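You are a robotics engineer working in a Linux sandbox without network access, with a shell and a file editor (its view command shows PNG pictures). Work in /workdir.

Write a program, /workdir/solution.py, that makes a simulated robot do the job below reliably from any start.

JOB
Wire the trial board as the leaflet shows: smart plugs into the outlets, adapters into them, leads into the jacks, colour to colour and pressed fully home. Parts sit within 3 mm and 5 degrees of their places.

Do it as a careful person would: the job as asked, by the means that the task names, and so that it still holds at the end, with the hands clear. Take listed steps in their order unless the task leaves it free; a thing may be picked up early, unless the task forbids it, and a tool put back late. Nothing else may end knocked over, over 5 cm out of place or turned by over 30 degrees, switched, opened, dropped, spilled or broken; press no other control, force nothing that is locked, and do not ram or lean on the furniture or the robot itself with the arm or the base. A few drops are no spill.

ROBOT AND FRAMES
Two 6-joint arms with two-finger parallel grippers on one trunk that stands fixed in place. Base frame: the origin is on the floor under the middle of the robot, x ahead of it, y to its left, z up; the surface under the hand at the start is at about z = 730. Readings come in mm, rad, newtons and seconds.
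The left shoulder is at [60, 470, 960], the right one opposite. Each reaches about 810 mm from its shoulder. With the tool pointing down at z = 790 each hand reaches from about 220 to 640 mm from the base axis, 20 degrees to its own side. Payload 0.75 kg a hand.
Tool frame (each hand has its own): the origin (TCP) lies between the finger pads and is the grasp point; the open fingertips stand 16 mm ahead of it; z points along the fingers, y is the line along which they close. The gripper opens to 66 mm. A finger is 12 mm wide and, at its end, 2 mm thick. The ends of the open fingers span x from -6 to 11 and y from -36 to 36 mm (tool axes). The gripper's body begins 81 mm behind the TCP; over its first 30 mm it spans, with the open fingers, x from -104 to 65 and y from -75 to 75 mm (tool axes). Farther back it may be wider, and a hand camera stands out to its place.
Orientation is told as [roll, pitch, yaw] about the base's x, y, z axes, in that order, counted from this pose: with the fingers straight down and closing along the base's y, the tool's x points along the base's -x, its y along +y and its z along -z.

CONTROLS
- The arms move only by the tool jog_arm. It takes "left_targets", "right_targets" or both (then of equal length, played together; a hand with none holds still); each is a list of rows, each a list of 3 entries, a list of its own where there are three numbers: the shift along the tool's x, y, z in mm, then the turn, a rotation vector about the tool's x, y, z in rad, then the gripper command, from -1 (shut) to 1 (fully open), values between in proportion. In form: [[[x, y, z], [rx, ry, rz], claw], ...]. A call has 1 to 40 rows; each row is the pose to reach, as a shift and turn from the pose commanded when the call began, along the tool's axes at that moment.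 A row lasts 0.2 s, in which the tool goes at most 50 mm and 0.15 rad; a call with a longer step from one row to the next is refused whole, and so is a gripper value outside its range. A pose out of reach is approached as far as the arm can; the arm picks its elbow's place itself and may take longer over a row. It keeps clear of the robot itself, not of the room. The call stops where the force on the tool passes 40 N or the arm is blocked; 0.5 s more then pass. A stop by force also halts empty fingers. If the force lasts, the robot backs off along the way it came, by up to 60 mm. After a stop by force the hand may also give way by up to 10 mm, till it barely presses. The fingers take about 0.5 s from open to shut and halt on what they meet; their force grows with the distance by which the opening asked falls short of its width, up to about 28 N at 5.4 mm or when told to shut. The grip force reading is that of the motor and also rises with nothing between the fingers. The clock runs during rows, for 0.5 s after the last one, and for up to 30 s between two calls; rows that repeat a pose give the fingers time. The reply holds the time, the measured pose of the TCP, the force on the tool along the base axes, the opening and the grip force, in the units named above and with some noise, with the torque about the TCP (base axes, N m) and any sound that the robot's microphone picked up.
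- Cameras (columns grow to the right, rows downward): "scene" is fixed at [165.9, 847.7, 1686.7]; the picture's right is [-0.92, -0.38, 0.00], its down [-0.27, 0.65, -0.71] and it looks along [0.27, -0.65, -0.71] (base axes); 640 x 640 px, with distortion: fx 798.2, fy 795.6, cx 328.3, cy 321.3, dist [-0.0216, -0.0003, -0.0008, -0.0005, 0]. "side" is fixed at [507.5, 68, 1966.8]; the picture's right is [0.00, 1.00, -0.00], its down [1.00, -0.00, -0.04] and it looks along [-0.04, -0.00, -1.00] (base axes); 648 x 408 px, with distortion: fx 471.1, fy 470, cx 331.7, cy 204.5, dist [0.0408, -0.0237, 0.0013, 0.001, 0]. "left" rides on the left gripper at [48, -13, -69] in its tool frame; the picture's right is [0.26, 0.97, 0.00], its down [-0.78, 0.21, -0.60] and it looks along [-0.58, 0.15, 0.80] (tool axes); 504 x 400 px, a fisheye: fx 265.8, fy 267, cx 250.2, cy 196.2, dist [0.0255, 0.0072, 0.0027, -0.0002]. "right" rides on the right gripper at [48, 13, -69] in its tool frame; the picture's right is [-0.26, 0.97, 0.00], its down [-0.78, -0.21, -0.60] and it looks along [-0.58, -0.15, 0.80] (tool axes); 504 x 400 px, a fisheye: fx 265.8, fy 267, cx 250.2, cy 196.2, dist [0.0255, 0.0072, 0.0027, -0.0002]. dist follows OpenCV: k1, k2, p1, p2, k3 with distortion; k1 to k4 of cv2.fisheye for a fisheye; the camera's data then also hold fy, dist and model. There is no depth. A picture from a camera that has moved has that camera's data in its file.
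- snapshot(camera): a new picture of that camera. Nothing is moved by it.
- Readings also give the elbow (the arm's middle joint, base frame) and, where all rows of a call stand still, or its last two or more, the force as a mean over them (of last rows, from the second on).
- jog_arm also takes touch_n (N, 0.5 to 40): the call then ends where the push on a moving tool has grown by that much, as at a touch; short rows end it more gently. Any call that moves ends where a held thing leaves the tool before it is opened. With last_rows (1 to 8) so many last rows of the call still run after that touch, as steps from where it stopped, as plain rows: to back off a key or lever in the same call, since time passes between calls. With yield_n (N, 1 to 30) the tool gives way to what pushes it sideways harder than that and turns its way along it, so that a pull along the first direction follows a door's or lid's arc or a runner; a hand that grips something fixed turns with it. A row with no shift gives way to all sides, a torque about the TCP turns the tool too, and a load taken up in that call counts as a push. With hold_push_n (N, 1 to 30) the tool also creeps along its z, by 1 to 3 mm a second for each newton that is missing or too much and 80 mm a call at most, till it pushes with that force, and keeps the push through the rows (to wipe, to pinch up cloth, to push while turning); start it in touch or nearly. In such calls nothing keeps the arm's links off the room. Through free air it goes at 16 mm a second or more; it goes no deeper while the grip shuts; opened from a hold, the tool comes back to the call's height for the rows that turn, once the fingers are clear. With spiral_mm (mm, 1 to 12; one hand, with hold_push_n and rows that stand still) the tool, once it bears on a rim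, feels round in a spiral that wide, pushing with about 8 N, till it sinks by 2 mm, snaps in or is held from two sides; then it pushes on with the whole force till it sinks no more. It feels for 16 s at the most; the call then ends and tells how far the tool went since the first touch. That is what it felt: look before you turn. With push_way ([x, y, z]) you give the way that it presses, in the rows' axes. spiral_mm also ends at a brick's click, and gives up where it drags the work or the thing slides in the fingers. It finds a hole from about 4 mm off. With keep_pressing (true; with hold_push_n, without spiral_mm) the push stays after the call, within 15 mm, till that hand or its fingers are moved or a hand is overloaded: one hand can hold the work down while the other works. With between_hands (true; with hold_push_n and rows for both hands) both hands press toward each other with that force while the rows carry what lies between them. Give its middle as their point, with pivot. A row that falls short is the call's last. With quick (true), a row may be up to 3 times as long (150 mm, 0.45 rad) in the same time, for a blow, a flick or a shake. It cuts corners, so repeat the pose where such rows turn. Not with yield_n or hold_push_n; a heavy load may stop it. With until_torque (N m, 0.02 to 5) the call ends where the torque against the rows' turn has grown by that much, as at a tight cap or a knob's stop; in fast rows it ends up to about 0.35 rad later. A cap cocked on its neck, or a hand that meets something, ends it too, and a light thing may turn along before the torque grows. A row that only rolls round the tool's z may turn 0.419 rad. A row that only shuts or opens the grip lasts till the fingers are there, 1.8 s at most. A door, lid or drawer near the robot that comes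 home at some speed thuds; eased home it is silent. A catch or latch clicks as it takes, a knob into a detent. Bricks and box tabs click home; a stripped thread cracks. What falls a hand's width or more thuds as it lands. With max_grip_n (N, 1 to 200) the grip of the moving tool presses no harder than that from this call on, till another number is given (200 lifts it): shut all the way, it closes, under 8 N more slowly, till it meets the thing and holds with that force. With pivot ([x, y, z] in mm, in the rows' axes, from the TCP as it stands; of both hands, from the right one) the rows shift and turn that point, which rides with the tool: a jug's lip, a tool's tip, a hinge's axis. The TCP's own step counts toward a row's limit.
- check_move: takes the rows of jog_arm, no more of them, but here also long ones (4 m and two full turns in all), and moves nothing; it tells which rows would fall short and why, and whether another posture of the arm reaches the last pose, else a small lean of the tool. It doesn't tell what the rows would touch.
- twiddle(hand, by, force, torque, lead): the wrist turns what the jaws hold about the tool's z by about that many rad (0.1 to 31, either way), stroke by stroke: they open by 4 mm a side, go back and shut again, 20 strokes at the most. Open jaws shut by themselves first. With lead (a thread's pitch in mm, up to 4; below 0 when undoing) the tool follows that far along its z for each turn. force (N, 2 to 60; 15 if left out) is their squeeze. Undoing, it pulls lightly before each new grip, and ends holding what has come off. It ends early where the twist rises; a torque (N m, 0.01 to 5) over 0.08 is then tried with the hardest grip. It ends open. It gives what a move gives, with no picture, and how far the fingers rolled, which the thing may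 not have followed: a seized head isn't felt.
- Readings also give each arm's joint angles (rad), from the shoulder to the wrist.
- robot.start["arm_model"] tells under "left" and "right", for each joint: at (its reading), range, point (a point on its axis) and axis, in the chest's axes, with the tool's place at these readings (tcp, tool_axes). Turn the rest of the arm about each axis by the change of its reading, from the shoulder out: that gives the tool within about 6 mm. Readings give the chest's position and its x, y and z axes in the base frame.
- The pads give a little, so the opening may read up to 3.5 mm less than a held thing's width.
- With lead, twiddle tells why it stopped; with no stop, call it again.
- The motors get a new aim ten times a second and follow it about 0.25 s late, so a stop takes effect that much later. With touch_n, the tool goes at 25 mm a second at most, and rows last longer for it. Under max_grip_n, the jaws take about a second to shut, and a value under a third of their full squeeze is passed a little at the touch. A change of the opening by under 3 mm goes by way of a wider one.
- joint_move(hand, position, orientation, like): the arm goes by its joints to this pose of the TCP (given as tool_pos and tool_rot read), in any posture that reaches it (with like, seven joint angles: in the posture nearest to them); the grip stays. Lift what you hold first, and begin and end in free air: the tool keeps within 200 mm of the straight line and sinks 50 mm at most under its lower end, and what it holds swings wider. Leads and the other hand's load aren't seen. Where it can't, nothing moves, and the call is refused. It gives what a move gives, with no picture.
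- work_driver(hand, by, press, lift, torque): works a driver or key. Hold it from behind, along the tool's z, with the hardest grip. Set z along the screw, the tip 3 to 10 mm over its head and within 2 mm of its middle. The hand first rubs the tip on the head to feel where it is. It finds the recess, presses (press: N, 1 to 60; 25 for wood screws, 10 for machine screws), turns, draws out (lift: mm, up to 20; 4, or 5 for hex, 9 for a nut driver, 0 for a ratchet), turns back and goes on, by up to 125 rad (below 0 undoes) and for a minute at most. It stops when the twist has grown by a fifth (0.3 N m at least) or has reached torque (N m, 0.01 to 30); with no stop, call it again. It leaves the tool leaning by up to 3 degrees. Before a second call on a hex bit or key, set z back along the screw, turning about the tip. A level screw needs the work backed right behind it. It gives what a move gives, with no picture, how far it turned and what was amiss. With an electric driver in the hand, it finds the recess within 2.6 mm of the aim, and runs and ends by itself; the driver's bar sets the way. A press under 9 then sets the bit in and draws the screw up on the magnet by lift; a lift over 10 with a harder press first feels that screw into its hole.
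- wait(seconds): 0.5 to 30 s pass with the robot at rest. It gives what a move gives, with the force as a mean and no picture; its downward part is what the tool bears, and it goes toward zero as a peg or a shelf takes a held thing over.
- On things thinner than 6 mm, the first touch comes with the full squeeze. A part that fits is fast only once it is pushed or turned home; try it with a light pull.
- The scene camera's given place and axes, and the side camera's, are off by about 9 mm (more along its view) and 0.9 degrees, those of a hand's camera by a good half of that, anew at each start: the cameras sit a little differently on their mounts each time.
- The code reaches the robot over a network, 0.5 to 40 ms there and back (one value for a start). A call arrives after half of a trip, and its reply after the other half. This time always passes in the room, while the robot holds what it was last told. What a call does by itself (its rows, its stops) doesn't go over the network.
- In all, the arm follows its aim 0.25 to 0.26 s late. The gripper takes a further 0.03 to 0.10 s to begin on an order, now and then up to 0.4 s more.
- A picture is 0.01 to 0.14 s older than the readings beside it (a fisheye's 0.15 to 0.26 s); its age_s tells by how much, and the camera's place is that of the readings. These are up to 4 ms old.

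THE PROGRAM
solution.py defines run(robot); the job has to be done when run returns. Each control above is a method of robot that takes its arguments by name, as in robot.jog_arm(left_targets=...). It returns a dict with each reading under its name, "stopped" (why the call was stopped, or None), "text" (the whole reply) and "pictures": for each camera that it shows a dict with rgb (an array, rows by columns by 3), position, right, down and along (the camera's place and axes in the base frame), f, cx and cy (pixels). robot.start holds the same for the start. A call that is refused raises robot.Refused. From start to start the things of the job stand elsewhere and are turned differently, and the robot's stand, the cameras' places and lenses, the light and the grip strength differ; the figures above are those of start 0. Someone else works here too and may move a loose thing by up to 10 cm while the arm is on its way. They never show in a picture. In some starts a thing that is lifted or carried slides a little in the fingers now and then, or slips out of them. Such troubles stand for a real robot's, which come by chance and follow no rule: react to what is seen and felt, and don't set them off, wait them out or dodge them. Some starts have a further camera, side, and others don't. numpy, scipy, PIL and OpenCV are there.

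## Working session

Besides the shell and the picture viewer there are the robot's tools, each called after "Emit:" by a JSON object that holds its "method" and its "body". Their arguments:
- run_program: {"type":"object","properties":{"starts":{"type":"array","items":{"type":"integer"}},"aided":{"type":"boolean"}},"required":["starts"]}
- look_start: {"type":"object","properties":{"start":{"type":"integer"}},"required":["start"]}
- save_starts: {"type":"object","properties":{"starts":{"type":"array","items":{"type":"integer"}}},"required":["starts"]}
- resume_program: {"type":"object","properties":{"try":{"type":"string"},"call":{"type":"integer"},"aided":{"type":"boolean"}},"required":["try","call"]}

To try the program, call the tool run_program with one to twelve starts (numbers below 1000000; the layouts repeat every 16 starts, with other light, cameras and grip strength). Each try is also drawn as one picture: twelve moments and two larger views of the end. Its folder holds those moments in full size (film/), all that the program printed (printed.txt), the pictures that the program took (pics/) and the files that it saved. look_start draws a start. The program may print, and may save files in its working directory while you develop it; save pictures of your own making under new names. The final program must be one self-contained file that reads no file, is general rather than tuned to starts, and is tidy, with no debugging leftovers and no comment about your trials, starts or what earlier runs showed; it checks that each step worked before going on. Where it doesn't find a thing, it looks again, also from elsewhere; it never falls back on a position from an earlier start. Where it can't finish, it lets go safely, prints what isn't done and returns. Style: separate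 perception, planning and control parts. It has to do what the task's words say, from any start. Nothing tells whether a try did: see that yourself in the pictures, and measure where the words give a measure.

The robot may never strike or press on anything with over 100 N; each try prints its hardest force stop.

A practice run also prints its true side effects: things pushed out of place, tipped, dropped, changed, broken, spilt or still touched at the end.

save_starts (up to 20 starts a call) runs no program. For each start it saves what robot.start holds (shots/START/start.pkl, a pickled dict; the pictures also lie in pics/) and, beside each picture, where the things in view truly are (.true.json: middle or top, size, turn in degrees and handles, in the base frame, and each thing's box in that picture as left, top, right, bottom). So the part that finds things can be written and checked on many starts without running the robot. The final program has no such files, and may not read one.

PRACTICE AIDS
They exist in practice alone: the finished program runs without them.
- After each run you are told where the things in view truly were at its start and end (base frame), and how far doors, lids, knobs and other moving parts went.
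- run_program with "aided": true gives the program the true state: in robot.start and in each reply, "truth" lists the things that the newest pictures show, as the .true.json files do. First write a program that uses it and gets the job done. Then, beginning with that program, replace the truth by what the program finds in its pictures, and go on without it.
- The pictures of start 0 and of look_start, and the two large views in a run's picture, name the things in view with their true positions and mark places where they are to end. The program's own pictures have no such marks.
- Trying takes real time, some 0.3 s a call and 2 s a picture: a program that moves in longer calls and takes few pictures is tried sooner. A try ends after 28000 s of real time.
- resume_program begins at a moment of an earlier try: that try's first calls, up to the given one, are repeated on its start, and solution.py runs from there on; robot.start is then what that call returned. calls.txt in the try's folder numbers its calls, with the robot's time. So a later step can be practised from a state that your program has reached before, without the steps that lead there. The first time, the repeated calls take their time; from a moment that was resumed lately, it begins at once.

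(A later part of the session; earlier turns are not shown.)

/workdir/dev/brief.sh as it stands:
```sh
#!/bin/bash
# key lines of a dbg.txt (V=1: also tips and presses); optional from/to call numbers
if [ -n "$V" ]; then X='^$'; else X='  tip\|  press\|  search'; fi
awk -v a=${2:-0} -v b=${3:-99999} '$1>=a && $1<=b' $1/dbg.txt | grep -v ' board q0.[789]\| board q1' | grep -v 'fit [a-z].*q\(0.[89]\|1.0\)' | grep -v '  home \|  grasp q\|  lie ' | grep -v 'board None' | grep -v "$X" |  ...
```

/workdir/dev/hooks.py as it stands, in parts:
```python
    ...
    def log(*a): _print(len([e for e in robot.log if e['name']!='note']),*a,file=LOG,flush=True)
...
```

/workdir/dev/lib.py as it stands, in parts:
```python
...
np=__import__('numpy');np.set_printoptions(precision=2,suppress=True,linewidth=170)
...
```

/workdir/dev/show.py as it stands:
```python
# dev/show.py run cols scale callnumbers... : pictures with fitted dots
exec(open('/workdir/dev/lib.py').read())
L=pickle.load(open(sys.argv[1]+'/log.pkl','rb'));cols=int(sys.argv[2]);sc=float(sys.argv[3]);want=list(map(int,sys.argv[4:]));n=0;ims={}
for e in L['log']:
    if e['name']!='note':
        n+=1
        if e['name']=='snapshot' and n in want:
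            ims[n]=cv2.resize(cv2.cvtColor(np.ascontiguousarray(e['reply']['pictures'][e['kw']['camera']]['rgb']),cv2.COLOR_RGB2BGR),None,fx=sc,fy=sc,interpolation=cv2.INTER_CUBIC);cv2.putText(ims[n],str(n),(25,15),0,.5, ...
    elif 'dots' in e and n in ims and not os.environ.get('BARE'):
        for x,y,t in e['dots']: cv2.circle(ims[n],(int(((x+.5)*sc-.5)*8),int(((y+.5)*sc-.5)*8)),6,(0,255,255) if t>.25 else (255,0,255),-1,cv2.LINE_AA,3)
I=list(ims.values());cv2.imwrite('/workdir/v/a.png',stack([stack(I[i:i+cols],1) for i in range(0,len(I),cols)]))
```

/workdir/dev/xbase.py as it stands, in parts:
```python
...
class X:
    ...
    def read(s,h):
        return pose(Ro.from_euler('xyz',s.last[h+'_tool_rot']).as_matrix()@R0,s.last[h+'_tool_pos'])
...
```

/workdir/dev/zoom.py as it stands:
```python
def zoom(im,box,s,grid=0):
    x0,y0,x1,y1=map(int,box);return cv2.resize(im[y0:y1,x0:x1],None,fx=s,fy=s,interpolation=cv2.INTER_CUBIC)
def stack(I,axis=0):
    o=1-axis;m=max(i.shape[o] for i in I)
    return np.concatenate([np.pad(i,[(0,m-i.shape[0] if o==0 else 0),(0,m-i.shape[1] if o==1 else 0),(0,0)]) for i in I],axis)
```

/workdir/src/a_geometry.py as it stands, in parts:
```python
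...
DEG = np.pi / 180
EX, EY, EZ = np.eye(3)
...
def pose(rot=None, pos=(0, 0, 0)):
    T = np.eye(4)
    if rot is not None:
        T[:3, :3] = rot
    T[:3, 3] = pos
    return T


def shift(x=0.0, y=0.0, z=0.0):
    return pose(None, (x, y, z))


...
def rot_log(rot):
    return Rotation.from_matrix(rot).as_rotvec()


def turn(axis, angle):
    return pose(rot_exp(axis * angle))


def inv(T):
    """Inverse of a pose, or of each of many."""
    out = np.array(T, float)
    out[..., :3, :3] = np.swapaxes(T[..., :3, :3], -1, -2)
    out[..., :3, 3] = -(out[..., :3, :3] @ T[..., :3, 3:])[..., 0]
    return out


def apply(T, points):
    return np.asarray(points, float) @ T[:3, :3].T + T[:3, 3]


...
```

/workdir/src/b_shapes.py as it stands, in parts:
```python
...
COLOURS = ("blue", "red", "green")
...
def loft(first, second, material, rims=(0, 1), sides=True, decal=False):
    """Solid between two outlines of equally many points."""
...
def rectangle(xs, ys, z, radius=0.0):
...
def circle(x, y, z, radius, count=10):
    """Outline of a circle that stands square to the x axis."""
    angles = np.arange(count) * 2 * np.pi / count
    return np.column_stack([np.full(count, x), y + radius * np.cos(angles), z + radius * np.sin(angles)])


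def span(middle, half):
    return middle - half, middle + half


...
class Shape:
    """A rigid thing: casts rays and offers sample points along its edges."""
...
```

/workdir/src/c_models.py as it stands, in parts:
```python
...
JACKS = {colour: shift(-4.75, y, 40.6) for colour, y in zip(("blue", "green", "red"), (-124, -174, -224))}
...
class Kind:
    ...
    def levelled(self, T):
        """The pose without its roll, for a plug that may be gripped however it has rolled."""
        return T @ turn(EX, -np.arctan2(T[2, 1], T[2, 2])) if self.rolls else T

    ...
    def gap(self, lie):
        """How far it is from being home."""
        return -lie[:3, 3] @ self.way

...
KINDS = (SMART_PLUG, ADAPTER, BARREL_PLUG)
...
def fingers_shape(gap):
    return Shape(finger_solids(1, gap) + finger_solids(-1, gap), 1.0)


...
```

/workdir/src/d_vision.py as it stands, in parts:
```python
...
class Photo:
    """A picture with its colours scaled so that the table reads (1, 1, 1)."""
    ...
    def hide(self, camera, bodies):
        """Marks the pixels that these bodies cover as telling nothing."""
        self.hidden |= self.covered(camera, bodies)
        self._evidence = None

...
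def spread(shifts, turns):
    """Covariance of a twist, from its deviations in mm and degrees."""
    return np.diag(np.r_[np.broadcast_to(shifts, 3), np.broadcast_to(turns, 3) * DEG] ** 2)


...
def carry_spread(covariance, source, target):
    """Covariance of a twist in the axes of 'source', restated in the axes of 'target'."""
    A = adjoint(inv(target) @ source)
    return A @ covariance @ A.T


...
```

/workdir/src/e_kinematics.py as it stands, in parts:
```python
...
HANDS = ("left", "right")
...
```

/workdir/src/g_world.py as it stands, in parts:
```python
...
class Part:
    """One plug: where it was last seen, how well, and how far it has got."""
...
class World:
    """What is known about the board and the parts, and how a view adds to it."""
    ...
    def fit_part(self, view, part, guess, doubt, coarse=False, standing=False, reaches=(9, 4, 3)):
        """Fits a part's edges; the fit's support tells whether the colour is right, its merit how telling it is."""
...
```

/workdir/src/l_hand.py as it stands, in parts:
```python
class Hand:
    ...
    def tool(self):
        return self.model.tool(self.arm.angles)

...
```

```bash
cd /workdir && python3 dev/show.py runs/016_start2 3 0.9 200 214 327 2>&1 | tail -3; cp v/a.png v/b.png; python3 dev/show.py runs/016_start9 3 0.9 146 178 286 2>&1 | tail -3; cat > dev/vcat.py <<'E'
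import cv2,numpy as np
a,b=cv2.imread('/workdir/v/b.png'),cv2.imread('/workdir/v/a.png');w=max(a.shape[1],b.shape[1])
cv2.imwrite('/workdir/v/a.png',np.concatenate([np.pad(x,[(0,0),(0,w-x.shape[1]),(0,0)]) for x in (a,b)]))
E
python3 dev/vcat.py; dev/brief.sh runs/016_start9 128 290 | cut -c1-120 | uniq -f1
```

```text
128 SEAT redS [0.7 0.1 0.2] [-0.5 0.1 -0.2] seated snapped
128 PICK greenS right at [439.4 -363.9 749.1] y30 pitch -8
137 fit greenS q0.75 n148 sup0.40 x2 d [-0.1 -0.5 0.2] [0.1 -0.4 0.1] z777 roll-0
137 PUT_DOWN [337.5 0 746.] y0 up[0.4 0 0.9] gap 35.2
143 PICK greenS left at [337.1 -1.6 745.] y0 up[0.4 0 0.9] pitch 8
146 fit FAILED greenS q0.95 n261 sup-0.01 x1 d [0.5 -0.5 0.8] [-0.1 0.7 -0.3] z747 roll-0
146 PRINT the greenS is not where it was
146 LOCATE greenS
157 PRINT no way to grasp the greenS
157 LOCATE greenS
167 PICK greenS right at [312.8 -5.2 778.1] y180 up[-0.5 0 -0.8] pitch 135
176 PUT_DOWN [369. -135.6 756.] y120 up[-1. 0 0.] gap 35.4
178 fit FAILED greenS q0.00 n0 sup0.40 x3 d [0 0 0.] [0 0 0.] z781 roll-55
178 grasp FAILED
178 PRINT the greenS is not to be seen in the hand
180 PUT_DOWN [369. -135.6 756.] y120 up[-1. 0 0.] gap 35.4
182 fit FAILED greenS q0.00 n0 sup0.40 x3 d [0 0 0.] [0 0 0.] z781 roll-70
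182 grasp FAILED
182 PRINT the greenS is not to be seen in the hand
184 PUT_DOWN [369. -135.6 756.] y120 up[-1. 0 0.] gap 35.4
186 fit FAILED greenS q0.00 n0 sup0.40 x3 d [0 0 -0.] [0 0 0.] z780 roll-132
186 grasp FAILED
186 PRINT the greenS is not to be seen in the hand
188 LAY_ASIDE 
192 LOCATE greenS
197 PICK greenS right at [275.1 31.7 746.1] y119 up[0.4 0 0.9] pitch -15
207 PUT_DOWN [337.5 0 746.] y0 up[0.4 0 0.9] gap 35.4
213 PICK greenS left at [339.7 2.6 745.3] y-1 up[0.4 0 0.9] pitch 8
216 fit FAILED greenS q0.96 n231 sup-0.01 x1 d [0.1 -0.5 0.8] [-0.4 1.1 -0.2] z747 roll-0
216 PRINT the greenS is not where it was
216 LOCATE greenS
228 PICK greenS left at [330.1 1.8 739.5] y180 up[-0.4 0 0.9] pitch 15
230 fit greenS q0.79 n231 sup0.51 x2 d [2.2 -1.6 -3.7] [-0.6 0.4 -0.8] z742 roll-0
237 fit greenS q0.62 n222 sup0.53 x3 d [-2.3 -0.1 -0.4] [0 0 -0.2] z767 roll-0
237 INSERT greenS left gap 35.2 grasp [-0.3 -15. 0.2]
239 fit greenS q0.70 n250 sup0.46 x3 d [-0.1 -0.1 0.3] [-0.1 -0.1 -0.1] z801 roll0
243 fit greenS q0.74 n255 sup0.46 x2 d [0 0.1 -0.1] [0.1 0.1 -0.] z789 roll0
247 fit greenS q0.75 n254 sup0.47 x2 d [0 0 -0.] [0 0 -0.] z789 roll0
250 fit greenS q0.75 n255 sup0.46 x2 d [0 0 0.] [-0.1 0 -0.] z789 roll0
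254 fit greenS q0.76 n255 sup0.45 x2 d [0 0 -0.] [-0.1 0 -0.] z789 roll-0
256 fit greenS q0.77 n282 sup0.56 x2 d [-1.6 0 1.] [-0.2 5.6 0.] z785 roll-0
256 SLID q0.77 [-1.6 0 1.] [-0.2 5.6 0.]
259 fit greenS q0.71 n280 sup0.54 x3 d [-0.1 0.2 0.1] [0.3 0.2 0.2] z789 roll0
261 fit greenS q0.76 n282 sup0.55 x2 d [-0.1 0 -0.] [0 0.5 -0.1] z786 roll0
265 fit greenS q0.72 n275 sup0.55 x2 d [-0.1 0.1 0.1] [0.2 0.1 0.3] z787 roll0
268 fit greenS q0.71 n268 sup0.56 x3 d [0 0 -0.] [0 0 0.1] z789 roll0
271 fit greenS q0.70 n268 sup0.56 x3 d [0 0 0.] [0 0 0.] z789 roll0
273 fit greenS q0.77 n278 sup0.56 x2 d [0 -0.2 -0.] [-0.3 0 -0.3] z786 roll-1
276 fit greenS q0.71 n267 sup0.56 x3 d [-0.1 0.1 0.1] [0.1 0.4 0.1] z789 roll0
278 fit greenS q0.75 n252 sup0.62 x2 d [-0.1 0.1 0.1] [0.1 0.4 0.1] z786 roll0
281 fit greenS q0.73 n260 sup0.57 x2 d [-0.1 -0.1 0.1] [-0.2 0.5 -0.1] z790 roll0
284 fit greenS q0.74 n267 sup0.63 x2 d [0 0 0.] [0.1 0 0.1] z789 roll0
286 fit greenS q0.75 n246 sup0.65 x2 d [0 0 -0.1] [0 0 -0.] z790 roll0
286 PRINT the board is not to be seen
288 INSERT greenS left gap 35.2 grasp [-0.2 -22.8 0.1]
290 fit greenS q0.76 n250 sup0.57 x2 d [0 0 0.] [0 0 0.1] z803 roll-0
290 PRINT the board is not to be seen
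```

View /workdir/v/a.png

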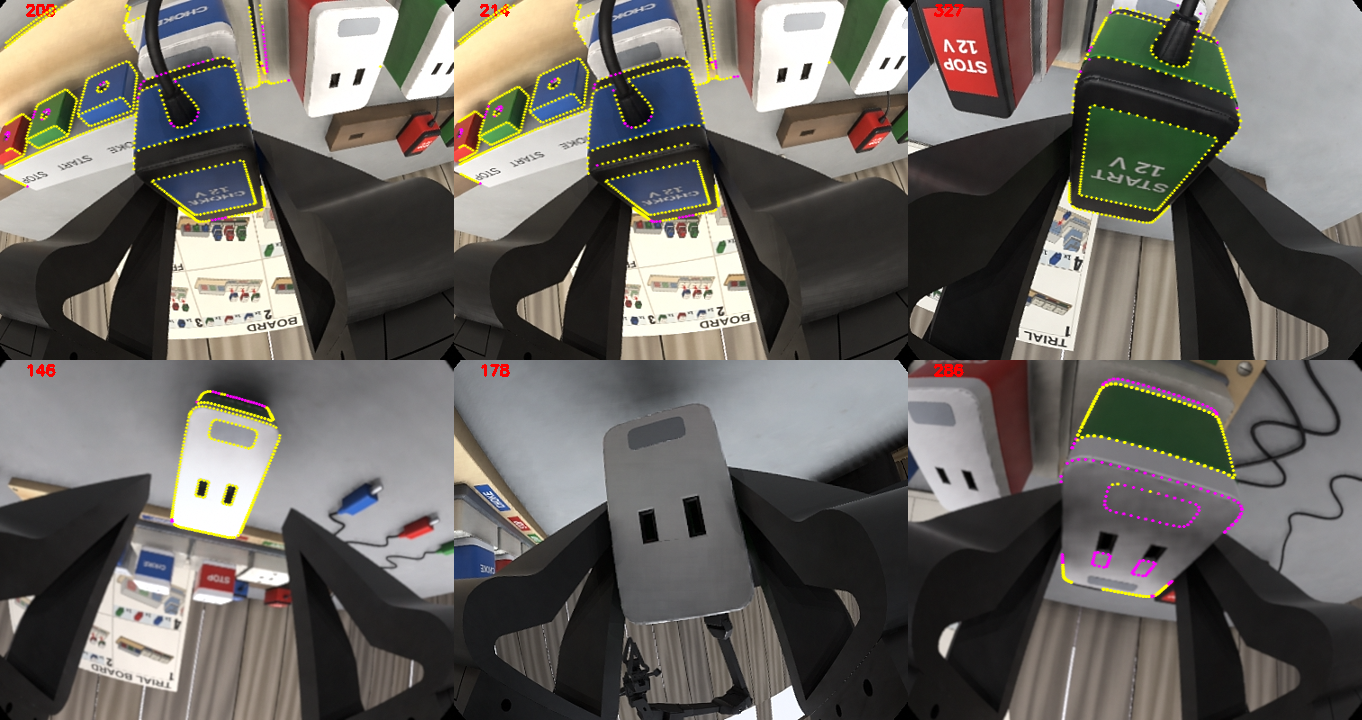

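```bash
cd /workdir && cat > dev/snaps.py <<'E'
import sys,pickle
L=pickle.load(open(sys.argv[1]+'/log.pkl','rb'));n=0;o=[]
for e in L['log']:
    if e['name']!='note':
        n+=1
        if e['name']=='snapshot' and int(sys.argv[2])<=n<=int(sys.argv[3]): o.append(str(n))
print(' '.join(o))
E
grep -h 'PICK.*barrel\|PUT_DOWN\|INSERT.*barrel' runs/016_start7/dbg.txt | awk '$1>300{printf "%s %s %s; ",$1,$2,$3}'; echo; python3 dev/snaps.py runs/016_start7 310 410;  grep -h 'PICK.*barrel\|PUT_DOWN\|INSERT.*barrel' runs/016_start3/dbg.txt | awk '$1>300{printf "%s %s %s; ",$1,$2,$3}'; echo; python3 dev/snaps.py runs/016_start3 370 460
```

```text
318 PICK blue; 326 PUT_DOWN [292.4; 332 PICK blue; 342 INSERT blue; 365 PICK green; 374 PUT_DOWN [303.6; 380 PICK green; 390 PUT_DOWN [303.6; 396 PICK green; 404 INSERT green; 427 PICK red; 437 INSERT red; 
310 312 316 318 320 322 326 328 332 335 338 342 344 348 352 354 356 358 362 365 367 370 374 376 380 383 386 390 392 396 398 400 404 406 410
380 PICK blue; 388 PUT_DOWN [302.8; 394 PICK blue; 404 INSERT blue; 431 PICK green; 439 PUT_DOWN [292.4; 445 PICK green; 454 INSERT green; 478 PICK red; 488 PUT_DOWN [303.6; 494 PICK red; 503 PUT_DOWN [303.6; 509 PICK red; 511 PICK red; 519 PUT_DOWN [303.6; 525 PICK red; 527 PICK red; 535 PUT_DOWN [287.6; 541 PICK red; 550 INSERT red; 
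370 372 374 378 380 382 384 388 390 394 397 400 404 406 410 414 416 418 420 424 427 429 431 433 435 439 441 445 448 450 454 456 460
```

```bash
cd /workdir && BARE=1 python3 dev/show.py runs/016_start7 4 0.7 320 326 367 374 2>&1 | tail -3; cp v/a.png v/b.png; BARE=1 python3 dev/show.py runs/016_start3 4 0.7 382 388 433 439 2>&1 | tail -3; python3 dev/vcat.py
```

```text
(no output)
```

View /workdir/v/a.png

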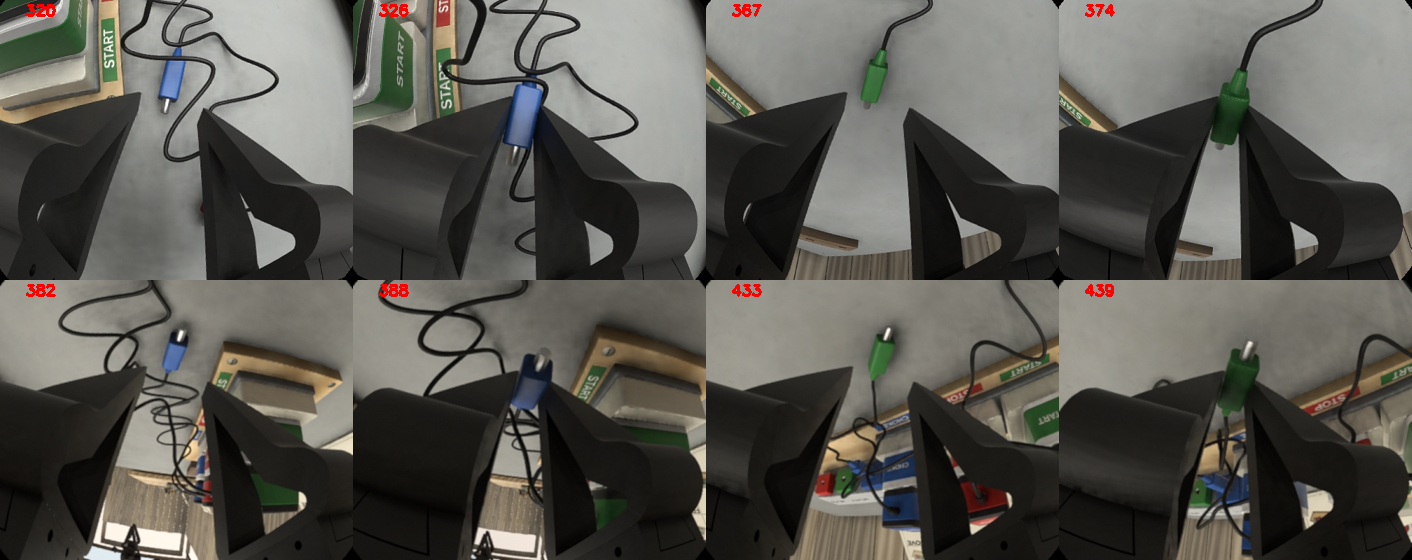

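```bash
cd /workdir && awk '($1>=146 && $1<=167) || ($1>=216 && $1<=228)' runs/016_start9/dbg.txt | grep search | sed 's/  */ /g'; python3 dev/show.py runs/016_start9 4 0.7 149 151 153 157 218 220 222 228 2>&1 | tail -3; sed -n 1,59p src/d_vision.py; cat src/f_eyes.py; cat dev/replay.py
```

```text
149 search 1s
152 search 0s
155 search 0s
157 search green s q0.92 m16+ 9s
159 search green s q0.90 m19+ 9s
161 search green s q0.70 m8 1s
164 search 0s
167 search 0s
219 search green s q0.12 m-0 2s
222 search 0s
225 search 0s
228 search green s q0.98 m38+ 3s
# =============================================================================
# Perception: matching shapes to pictures
# =============================================================================

UNKNOWN = MATERIALS.index("table")
LOOK_SPREAD = np.array([0.42, 0.09, 0.09])
USUAL_GLARE = 0.35  # pixels by which a bright face seems to reach into a black one


def look_features(rgb):
    """Log brightness and two chromas of colours that are given relative to the table's grey."""
    total = rgb.sum(-1) + 0.15
    return np.stack([np.log(total / 3.15), (rgb[..., 0] - rgb[..., 1]) / total,
                     (rgb[..., 2] - (rgb[..., 0] + rgb[..., 1]) / 2) / total], -1)


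class Photo:
    """A picture with its colours scaled so that the table reads (1, 1, 1)."""

    def __init__(self, picture, glare=USUAL_GLARE):
        self.lens = Lens(picture)
        self.glare = glare
        rgb = np.asarray(picture["rgb"], np.float32)
        some = cv2.blur(rgb, (5, 5))[::4, ::4].reshape(-1, 3)
        level = some.mean(1)
        plain = (some.max(1) - some.min(1) < 0.22 * level) & (level > 0.5 * np.percentile(level, 85))
        grey = np.median(some[plain], 0) if plain.sum() > 50 else np.full(3, np.median(level))
        self.grey = np.maximum(grey, 10)
        self.ceiling = 255 / self.grey
        self.rgb = cv2.GaussianBlur(rgb / self.grey, (0, 0), 0.6)
        self.hidden = np.zeros(rgb.shape[:2], bool)
        self._evidence = None

    def evidence(self):
        """For each material and pixel, from -1 to 1: how much the pixel speaks for that material."""
        if self._evidence is None:
            def ramp(value, low, high):
                return np.clip((value - low) / (high - low), 0, 1)

            r, g, b = np.moveaxis(self.rgb, -1, 0)
            top = self.rgb.max(-1) + 0.06
            level = self.rgb.mean(-1)
            shares = {"red": ramp((r - np.maximum(g, b)) / top, 0.3, 0.45),
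                      "green": ramp((g - np.maximum(r, b)) / top, 0.12, 0.26),
                      "blue": ramp((b - np.maximum(r, g)) / top, 0.15, 0.28)}
            coloured = np.max(list(shares.values()), 0)
            warm = ramp((r - b) / top, 0.08, 0.2) * (1 - coloured)
            plain = 1 - np.maximum(coloured, warm)
            maps = {colour: 2 * share - 1 for colour, share in shares.items()}
            bright = np.maximum(ramp(level, 1.08, 1.25), 0.4 * ramp(level / self.ceiling.mean(), 0.95, 0.99))
            maps["white"] = 0.5 * (plain * (ramp(level, 0.3, 0.55) + bright) - 1)
            maps["black"] = 0.5 * (2 * (1 - coloured) * (1 - 0.5 * warm) * ramp(level, 0.5, 0.3) - 1)
            maps["hole"] = 2 * ramp(level, 0.7, 0.3) - 1
            maps["wood"] = 0.2 * (2 * warm * ramp(level, 0.25, 0.4) - 1)
            maps["brown"] = 0.3 * (2 * warm * ramp(level, 0.85, 0.65) - 1)
            self._evidence = np.zeros((len(MATERIALS),) + level.shape, np.float32)
            for name, value in maps.items():
                self._evidence[MATERIALS.index(name)] = value * ~self.hidden
        return self._evidence
class View:
    """A hand camera's picture, with the poses of the camera and of the fingers that stand in it."""

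    def __init__(self, eye, picture, gap):
        self.hand = eye.hand
        self.photo = Photo(picture, eye.glare)
        self.angles = eye.model.linkage.solve(told_camera_pose(picture) @ inv(eye.told_mount))
        self.model, self.mount = eye.model, eye.mount
        self.finger_shape = fingers_shape(int(round(np.clip(gap, 0, 66))))
        self.place()
        self.photo.hide(self.camera, [self.fingers])

    def place(self):
        """Works the poses out from the arm's model as it is now."""
        self.tool = self.model.tool(self.angles)
        self.camera = self.tool @ self.mount
        self.fingers = (self.finger_shape, self.tool)


class Eye:
    """A hand camera. Its place on the hand is measured from where it sees the open fingers."""

    def __init__(self, robot, hand, model):
        self.robot, self.hand, self.model = robot, hand, model
        self.told_mount = inv(read_tool_pose(robot.start, hand)) @ told_camera_pose(robot.start["pictures"][hand])
        self.mount, self.mount_count = self.told_mount, 0.0
        self.glare, self.glare_weight = USUAL_GLARE, 25.0

    def snapshot(self):
        return self.robot.snapshot(camera=self.hand)["pictures"][self.hand]

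    def look(self, gap):
        return View(self, self.snapshot(), gap)

    def measure_mount(self, picture):
        guess = inv(self.told_mount)
        fit = Fit(Photo(picture, self.glare), np.eye(4), [(fingers_shape(66), guess)], 0,
                  carry_spread(spread(5, 0.6), np.eye(4), guess), reaches=(30, 15, 6, 3))
        if fit.quality > 0.6:
            count = fit.count * fit.quality ** 8
            self.mount_count += count
            self.mount = blend(self.mount, inv(fit.pose), count / self.mount_count)

    def measure_glare(self, fit):
        glare, weight = fit.glare()
        self.glare_weight += weight
        self.glare += (np.clip(glare, -0.2, 1.2) - self.glare) * weight / self.glare_weight


# usage: exec after setting RUN, STOP; leaves job J at that call (needs the same solution.py as the run's)
import sys,pickle,os,traceback
class Stop(BaseException): pass
class Player:
    class Refused(Exception): pass
    def __init__(s,run,stop):
        L=pickle.load(open(run+'/log.pkl','rb'));s.start=L['start'];s.calls=[e for e in L['log'] if e['name']!='note'];s.n=0;s.stop=stop
    def __getattr__(s,name):
        def g(**kw):
            if s.n>=s.stop: raise Stop()
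            e=s.calls[s.n];s.n+=1
            assert e['name']==name,(s.n,e['name'],name)
            return e['reply']
        return g
```

View /workdir/v/a.png

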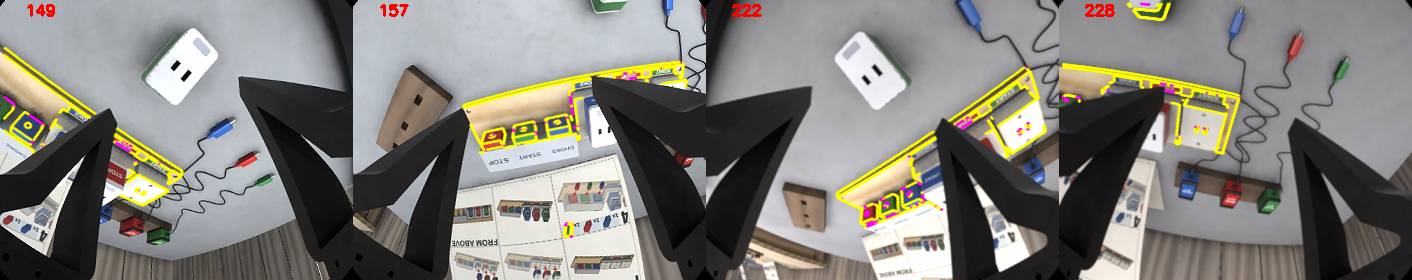

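```bash
cd /workdir && sed -n 17,142p src/b_shapes.py; grep -n 'class Calibration' -A75 src/e_kinematics.py; grep -n '^def \|^class \|^[A-Z_]* =' src/a_geometry.py | cut -c1-90; cat dev/state.py | head -30
```

```text
# Materials that can be told from the table by a single pixel.
TELLING = COLOURS + ("white", "black", "hole", "wood", "brown")


class Solid:
    """Convex hull of some corners; 'lines' are the edges worth matching in a picture."""

    def __init__(self, corners, material, lines=(), decal=False):
        self.corners = np.asarray(corners, float)
        self.material = MATERIALS.index(material)
        self.lines = list(lines)
        self.decal = decal
        planes = ConvexHull(self.corners).equations
        self.planes = planes[np.sort(np.unique(np.round(planes, 4) + 0.0, axis=0, return_index=True)[1])]


def loft(first, second, material, rims=(0, 1), sides=True, decal=False):
    """Solid between two outlines of equally many points."""
    lines = list(zip(first, second)) if sides else []
    for rim in rims:
        outline = (first, second)[rim]
        lines += list(zip(outline, np.roll(outline, 1, 0)))
    return Solid(np.r_[first, second], material, lines, decal)


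def rectangle(xs, ys, z, radius=0.0):
    points = []
    for k, (x, y) in enumerate(((xs[1] - radius, ys[1] - radius), (xs[0] + radius, ys[1] - radius),
                                (xs[0] + radius, ys[0] + radius), (xs[1] - radius, ys[0] + radius))):
        for angle in (k + np.linspace(0, 1, 4 if radius else 1)) * np.pi / 2:
            points.append((x + radius * np.cos(angle), y + radius * np.sin(angle), z))
    return np.array(points)


def circle(x, y, z, radius, count=10):
    """Outline of a circle that stands square to the x axis."""
    angles = np.arange(count) * 2 * np.pi / count
    return np.column_stack([np.full(count, x), y + radius * np.cos(angles), z + radius * np.sin(angles)])


def span(middle, half):
    return middle - half, middle + half


def block(xs, ys, zs, material, radius=0.0, rims=(0, 1), sides=True):
    return loft(rectangle(xs, ys, zs[0], radius), rectangle(xs, ys, zs[1], radius), material, rims, sides)


def decal(xs, ys, z, material, radius=0.0):
    return loft(rectangle(xs, ys, z - 0.1, radius), rectangle(xs, ys, z + 0.05, radius), material, (1,), False, True)


class Shape:
    """A rigid thing: casts rays and offers sample points along its edges."""

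    def __init__(self, solids, spacing=2.0):
        self.solids = solids
        self.planes = np.concatenate([s.planes for s in solids]).astype(np.float32)
        counts = [len(s.planes) for s in solids]
        self.first_plane = np.r_[0, np.cumsum(counts)[:-1]]
        self.plane_owner = np.repeat(np.arange(len(solids)), counts)
        self.materials = np.array([s.material for s in solids])
        self.corners = np.concatenate([s.corners for s in solids])
        self.low, self.high = self.corners.min(0), self.corners.max(0)
        self.middle = (self.low + self.high) / 2
        self.radius = norm(self.corners - self.middle).max()
        points, steps, owners = [np.zeros((0, 3))], [np.zeros((0, 3))], []
        for index, solid in enumerate(solids):
            for start, end in solid.lines:
                start, end = np.asarray(start, float), np.asarray(end, float)
                count = max(1, int(round(norm(end - start) / spacing)))
                points.append(start + (np.arange(count)[:, None] + 0.5) / count * (end - start))
                steps.append(np.tile((end - start) / count, (count, 1)))
                owners += [index] * count
        self.edge_points, self.edge_steps = np.concatenate(points), np.concatenate(steps)
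        self.edge_owner = np.array(owners, int)
        self._skin = None

    def skin(self):
        """Sample points on the outer faces: places, normals, areas and materials."""
        if self._skin is None:
            random = np.random.default_rng(1)
            parts = []
            for solid in self.solids:
                if MATERIALS[solid.material] not in TELLING:
                    continue
                hull = ConvexHull(solid.corners)
                triangles = solid.corners[hull.simplices]
                areas = norm(np.cross(triangles[:, 1] - triangles[:, 0], triangles[:, 2] - triangles[:, 0]))
                count = int(np.clip(hull.area ** 0.5 * 1.2, 8, 110))
                chosen = np.searchsorted(np.cumsum(areas) / areas.sum(), (np.arange(count) + 0.5) / count)
                places = (random.dirichlet((1, 1, 1), count)[:, :, None] * triangles[chosen]).sum(1)
                normals = hull.equations[chosen, :3]
                bare = self.clearance(places + 0.02 * normals) > 0
                parts.append((places[bare], normals[bare], np.full(bare.sum(), hull.area / count),
                              np.full(bare.sum(), solid.material)))
            self._skin = [np.concatenate(column) for column in zip(*parts)]
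        return self._skin

    def cast(self, origin, rays):
        """For each ray: distance (inf for a miss), the solid that it meets and the normal there."""
        depth = np.full(len(rays), np.inf)
        solid = np.zeros(len(rays), int)
        normal = np.zeros((len(rays), 3))
        to_middle = self.middle - origin
        near = np.flatnonzero(to_middle @ to_middle - np.maximum(rays @ to_middle, 0) ** 2 < self.radius ** 2)
        if len(near):
            slope = self.planes[:, :3] @ rays[near].T.astype(np.float32)
            slope[np.abs(slope) < 1e-9] = 1e-9
            at = -(self.planes[:, :3] @ origin.astype(np.float32) + self.planes[:, 3])[:, None] / slope
            entries = np.where(slope < 0, at, -np.inf)
            enter = np.maximum.reduceat(entries, self.first_plane)
            leave = np.minimum.reduceat(np.where(slope > 0, at, np.inf), self.first_plane)
            enter[(enter > leave) | (enter <= 0)] = np.inf
            solid[near] = first = enter.argmin(0)
            depth[near] = enter.min(0)
            entries[self.plane_owner[:, None] != first] = -np.inf
            normal[near] = self.planes[entries.argmax(0), :3]
        return depth, solid, normal

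    def clearance(self, points):
        """Lower bound of each point's distance from the shape; below zero inside it."""
        heights = self.planes[:, :3] @ points.T.astype(np.float32) + self.planes[:, 3:]
        return np.maximum.reduceat(heights, self.first_plane).min(0)


114:class Calibration:
115-    """Both arms' errors and the board's place on the table, from all sightings of the board."""
116-
117-    UNMODELLED = spread(0.6, 0.2)
118-    SIZE = len(ArmModel.DOUBT)
119-    PLANAR = [0, 1, 5]
120-
121-    def __init__(self, start):
122-        self.arms = {hand: ArmModel(start, hand) for hand in HANDS}
123-        self.board = None
124-        self.sightings = []
125-        self.prior = 1 / np.r_[ArmModel.DOUBT, ArmModel.DOUBT, 200, 200, 1] ** 2
126-        self.covariance = np.diag(1 / self.prior)
127-
128-    def block(self, hand):
129-        first = HANDS.index(hand) * self.SIZE
130-        return slice(first, first + self.SIZE)
131-
132-    def slopes(self, hand, angles, tool):
133-        """Change of the board's pose as this tool should see it, for each unknown."""
134-        slopes = np.zeros((6, len(self.prior)))
135-        slopes[:, self.block(hand)] = -adjoint(inv(self.board) @ tool) @ self.arms[hand].slopes(angles)
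136-        slopes[:, -3:] = np.eye(6)[:, self.PLANAR]
137-        return slopes
138-
139-    def tool_doubt(self, hand, angles):
140-        slopes, block = self.arms[hand].slopes(angles), self.block(hand)
141-        return slopes @ self.covariance[block, block] @ slopes.T + self.UNMODELLED
142-
143-    def board_doubt(self, hand, angles):
144-        tool = self.arms[hand].tool(angles)
145-        slopes = self.slopes(hand, angles, tool)
146-        return slopes @ self.covariance @ slopes.T + carry_spread(self.UNMODELLED, tool, self.board)
147-
148-    def add(self, hand, angles, seen, covariance):
149-        """Takes in the board's pose as seen from the tool at these angles."""
150-        if self.board is None:
151-            T = self.arms[hand].tool(angles) @ seen
152-            self.board = shift(T[0, 3], T[1, 3], TABLE_Z) @ turn(EZ, heading(T))
153-        weight = np.linalg.inv(covariance + carry_spread(self.UNMODELLED, np.eye(4), seen))
154-        self.sightings = self.sightings[:16] + self.sightings[16:][-24:] + [(hand, angles, seen, weight)]
155-        for _ in range(3 if len(self.sightings) < 12 else 1):
156-            self.improve()
157-
158-    def improve(self):
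159-        values = np.r_[self.arms["left"].errors, self.arms["right"].errors, 0, 0, 0]
160-        normal, pull = np.diag(self.prior), -self.prior * values
161-        for hand, angles, seen, weight in self.sightings:
162-            tool = self.arms[hand].tool(angles)
163-            miss, slopes = pose_twist(inv(self.board) @ tool @ seen), self.slopes(hand, angles, tool)
164-            weight = weight * min(1.0, 5 / np.sqrt(miss @ weight @ miss + 1e-9))
165-            normal += slopes.T @ weight @ slopes
166-            pull += slopes.T @ weight @ miss
167-        self.covariance = np.linalg.inv(normal)
168-        step = self.covariance @ pull
169-        for hand in HANDS:
170-            self.arms[hand].errors += step[self.block(hand)]
171-        self.board = self.board @ shift(*step[-3:-1]) @ turn(EZ, step[-1])
172-
173-
12:DEG = np.pi / 180
14:TOOL_DOWN = np.diag([-1.0, 1.0, -1.0])
17:def pose(rot=None, pos=(0, 0, 0)):
25:def shift(x=0.0, y=0.0, z=0.0):
29:def rot_exp(vector):
33:def rot_log(rot):
37:def turn(axis, angle):
41:def inv(T):
49:def apply(T, points):
53:def twist_pose(twist):
58:def pose_twist(T):
62:def heading(T):
66:def wrap(angle):
70:def norm(v):
74:def dot(a, b):
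78:def unit(v):
82:def blend(A, B, share):
87:def separation(A, B):
93:class Lens:
143:def told_camera_pose(picture):
148:def read_tool_pose(reply, hand):
153:class Trouble(Exception):
157:class Blocked(Trouble):
161:class Missing(Trouble):
def get_state(J,start):
    import copy
    def plain(o,skip=()): return {k:v for k,v in o.__dict__.items() if k not in skip and (isinstance(v,(np.ndarray,float,int,bool,list,type(None),np.generic)) and k not in('load',))}
    C=J.world.calibration
    s=dict(start);s['pictures']={h:{**start['pictures'][h],'rgb':np.zeros((1,1,3),np.uint8)} for h in HANDS};s.pop('truth',None)
    return copy.deepcopy(dict(start=s,cal=plain(C),errors={h:C.arms[h].errors for h in HANDS},parts=[plain(p) for p in J.world.parts],
        hands={h:dict(hand=plain(H),arm=plain(H.arm),eye=plain(H.eye),load=H.load and J.world.parts.index(H.load)) for h,H in J.hands.items()}))
def from_state(robot,S):
    robot.start=S['start'];J=Job(robot);C=J.world.calibration;C.__dict__.update(S['cal'])
    for p,d in zip(J.world.parts,S['parts']): p.__dict__.update(d)
    for h,H in J.hands.items():
        d=S['hands'][h];C.arms[h].errors=S['errors'][h];H.__dict__.update(d['hand']);H.arm.__dict__.update(d['arm']);H.eye.__dict__.update(d['eye']);H.load=None if d['load'] is None else J.world.parts[d['load']]
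    return J
```

```bash
cd /workdir && cat > dev/bench.py <<'E'
# collects (picture, note, gap, board note, call) from runs
exec(open('/workdir/dev/lib.py').read())
def shots(run):
    L=pickle.load(open(run+'/log.pkl','rb'));n=0;gap={h:66 for h in HANDS};out={}
    for e in L['log']:
        if e['name']!='note':
            n+=1
            for h in HANDS: gap[h]=e.get('reply',{}).get(h+'_finger_gap',gap[h])
            if e['name']=='snapshot': h=e['kw']['camera'];out[n]=dict(pic=e['reply']['pictures'][h],gap=gap[h],hand=h,n=n,run=run,notes=[],board=None)
        elif n in out and 'fit' in e:
            if e['fit']=='board': out[n]['board']=e['view']
            else: out[n]['notes'].append(e)
    return out
class V:
    def __init__(s,S,e):
        s.photo=Photo(S['pic'],e['glare']);s.camera=e['camera'];s.tool=e['tool'];s.mount=e['mount'];s.hand=S['hand']
        s.fingers=(fingers_shape(int(round(np.clip(S['gap'],0,66)))),s.tool);s.photo.hide(s.camera,[s.fingers])
def world_for(S,e):
    W=World.__new__(World);W.parts=[Part(k,c) for k in KINDS for c in COLOURS]
    class C: board=None
    W.calibration=C()
    for nm,T in e['others']:
        if nm=='board': C.board=T
        elif nm[1]!='holder': p=W.part(KINDS[nm[0]],nm[1]);p.pose=T;p.merit=30.
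    part=[p for p in W.parts if p.name==e['fit']][0];part.held=e['held'];part.merit=30.
    return W,part
E
cat > dev/b1.py <<'E'
exec(open('/workdir/dev/bench.py').read())
D=[]
for run in sorted(glob.glob('runs/016_*')):
    S=shots(run);B=[s for s in S.values() if s['notes'] and 'barrel' in s['notes'][-1]['fit']]
    for s in B:
        s['notes']=s['notes'][-1:]
    D+=B
pickle.dump(D,open('/tmp/barrels.pkl','wb'));print(len(D))
E
timeout 500 python3 dev/b1.py 2>&1 | tail -3
cat > dev/b2.py <<'E'
exec(open('/workdir/dev/bench.py').read())
D=pickle.load(open('/tmp/barrels.pkl','rb'))
def solids(colour,k,tip):
    sections = [rectangle(span(0, 6.5*k[1]), span(0, 6.5*k[1]), x, 1.9)[:, [2, 0, 1]] for x in (-27.3*k[0], 0)]
    return [loft(*sections, colour), loft(circle(-27.3*k[0], 0, 0, 4.3*k[1]), circle(-37.8*k[0], 0, 0, 2.4*k[1]), colour, (1,)),
            loft(circle(0, 0, 0, 2.8), circle(9.5, 0, 0, 2.8), "metal", (1,)*tip, bool(tip)),
            loft(circle(-37.8*k[0], 0, 0, 1.45), circle(-42, 0, 0, 1.45), "black", ())]
# last in-hand picture of each insertion
seated=[a for a,b in zip(D,D[1:]) if a['notes'][0]['held'] and a['board'] is not None and not b['notes'][0]['held'] and b['board'] is not None and a['run']==b['run'] and not(a['run'].endswith('t9') and a['n']>700)]
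print(len(seated))
for k,tip in (((1,1),0),((.98,.98),0),((.98,.98),1),((.98,.96),1),((.965,.965),1)):
    R=[]
    for s in seated:
        e=s['notes'][0];W,p=world_for(s,e);v=V(s,e);p.shape=Shape(solids(p.colour,k,tip),1.5)
        guess=v.camera@e['view'];doubt=carry_spread(spread((3,1,3),(1.5,5,1.5)),v.tool@shift(*p.kind.pad),guess)
        f=W.fit_part(v,p,guess,doubt);lie=inv(v.camera@s['board']@shift(-4.75,JACKS[p.colour][1,3],41.3))@f.pose
        R.append(np.r_[apply(lie,9.5*EX)-9.5*EX,rot_log(p.kind.levelled(lie)[:3,:3])[1:]/DEG,f.quality,f.count])
    print(k,tip,np.median(R,0),np.std(R,0))
E
timeout 500 python3 dev/b2.py 2>&1 | tail -8
```

```text
583
26
(1, 1) 0 [ 1.6  -0.34 -1.2  -1.6   0.05  0.97 44.3 ] [0.84 0.29 0.65 1.03 0.59 0.06 6.15]
(0.98, 0.98) 0 [ 0.27 -0.24 -0.17 -1.61 -0.08  0.98 44.85] [0.77 0.28 0.63 0.99 0.54 0.06 6.31]
(0.98, 0.98) 1 [ 0.27 -0.24 -0.17 -1.61 -0.08  0.98 44.85] [0.77 0.28 0.63 0.99 0.54 0.06 6.31]
(0.98, 0.96) 1 [-0.42 -0.19  0.28 -0.73 -0.27  0.98 44.57] [0.68 0.28 0.64 1.04 0.47 0.06 6.08]
(0.965, 0.965) 1 [-0.68 -0.19  0.45 -1.42 -0.08  0.99 46.92] [0.72 0.3  0.96 1.28 0.53 0.07 6.9 ]
```

```bash
cd /workdir && cat > dev/b3.py <<'E'
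exec(open('/workdir/dev/b2.py').read().split('# last')[0])
first=[b for a,b in zip(D,D[1:]) if b['notes'][0]['held'] and not a['notes'][0]['held']]
first+=[s for s in D if s['run'].endswith('t9') and s['n'] in(744,750)]
print(len(first))
for s in first:
    e=s['notes'][0];W,p=world_for(s,e);v=V(s,e);o=f"{s['run'][-2:]} {s['n']} gap{s['gap']:.0f}";show=False
    for tip in(0,1):
        p.shape=Shape(solids(p.colour,(.98,.972),tip),1.5);o+=' |';Q=[]
        for a in(0,-20,20):
            T0=v.camera@e['view'];pad=v.tool@shift(*p.kind.pad);guess=pad@turn(EY,a*DEG)@inv(pad)@T0
            doubt=carry_spread(spread((3,1,3),(1.5,5,1.5)),pad,guess)+(s['gap']>12.6)*spread(0,(10,0,0))
            f=W.fit_part(v,p,guess,doubt);d=rot_log((inv(pad)@f.pose@inv(T0)@pad)[:3,:3])[1]/DEG;o+=f" {d:.0f}:q{f.quality:.2f}n{f.count:.0f}";Q.append((f.quality,d))
        show|=abs(max(Q)[1])>4 or Q[0][0]<.85
    if show: print(o)
E
timeout 500 python3 dev/b3.py 2>&1 | tail -40
```

```text
72
t0 288 gap12 | -0:q0.76n59 -18:q0.47n60 17:q0.54n55 | 0:q0.74n62 -17:q0.48n63 13:q0.57n63
t0 407 gap12 | -1:q0.99n59 -4:q1.00n69 4:q0.85n58 | -1:q0.99n59 -4:q1.00n69 4:q0.85n58
t2 424 gap12 | 0:q0.75n75 -10:q0.71n78 16:q0.42n54 | 0:q0.75n75 -10:q0.70n79 16:q0.42n55
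t2 460 gap14 | 0:q0.96n47 -9:q0.89n61 6:q0.96n47 | 0:q0.96n47 -9:q0.89n61 6:q0.96n47
t3 550 gap12 | 0:q0.94n61 -1:q0.96n62 4:q0.96n57 | 0:q0.94n61 -1:q0.95n62 4:q0.96n57
t7 326 gap13 | 1:q0.71n60 -18:q0.57n62 20:q0.64n80 | 1:q0.71n60 -18:q0.57n63 20:q0.64n80
t7 390 gap12 | -1:q0.77n82 -17:q0.79n81 12:q0.73n84 | -1:q0.77n81 -17:q0.79n81 12:q0.71n86
t9 493 gap12 | -0:q0.99n60 -4:q1.00n61 4:q0.97n64 | -0:q0.99n60 -4:q1.00n62 4:q0.97n64
t9 603 gap12 | -4:q0.90n84 -17:q0.92n91 11:q0.77n88 | -4:q0.90n84 -17:q0.92n91 11:q0.77n88
t9 618 gap15 | -0:q0.67n68 -4:q0.64n69 4:q0.72n62 | -0:q0.62n73 -4:q0.61n73 4:q0.65n70
t9 633 gap15 | 0:q0.74n45 -20:q0.38n72 22:q0.14n34 | 0:q0.74n45 -20:q0.38n72 22:q0.14n34
t9 742 gap12 | -2:q0.92n67 -18:q0.97n65 5:q0.88n66 | -2:q0.92n67 -18:q0.97n65 5:q0.88n66
t9 744 gap12 | -3:q0.93n68 -16:q0.98n64 9:q0.86n66 | -4:q0.89n70 -13:q0.96n78 9:q0.85n67
t9 750 gap12 | -4:q0.93n55 -17:q0.94n54 7:q0.85n56 | -3:q0.88n64 -16:q0.93n61 7:q0.81n64
```

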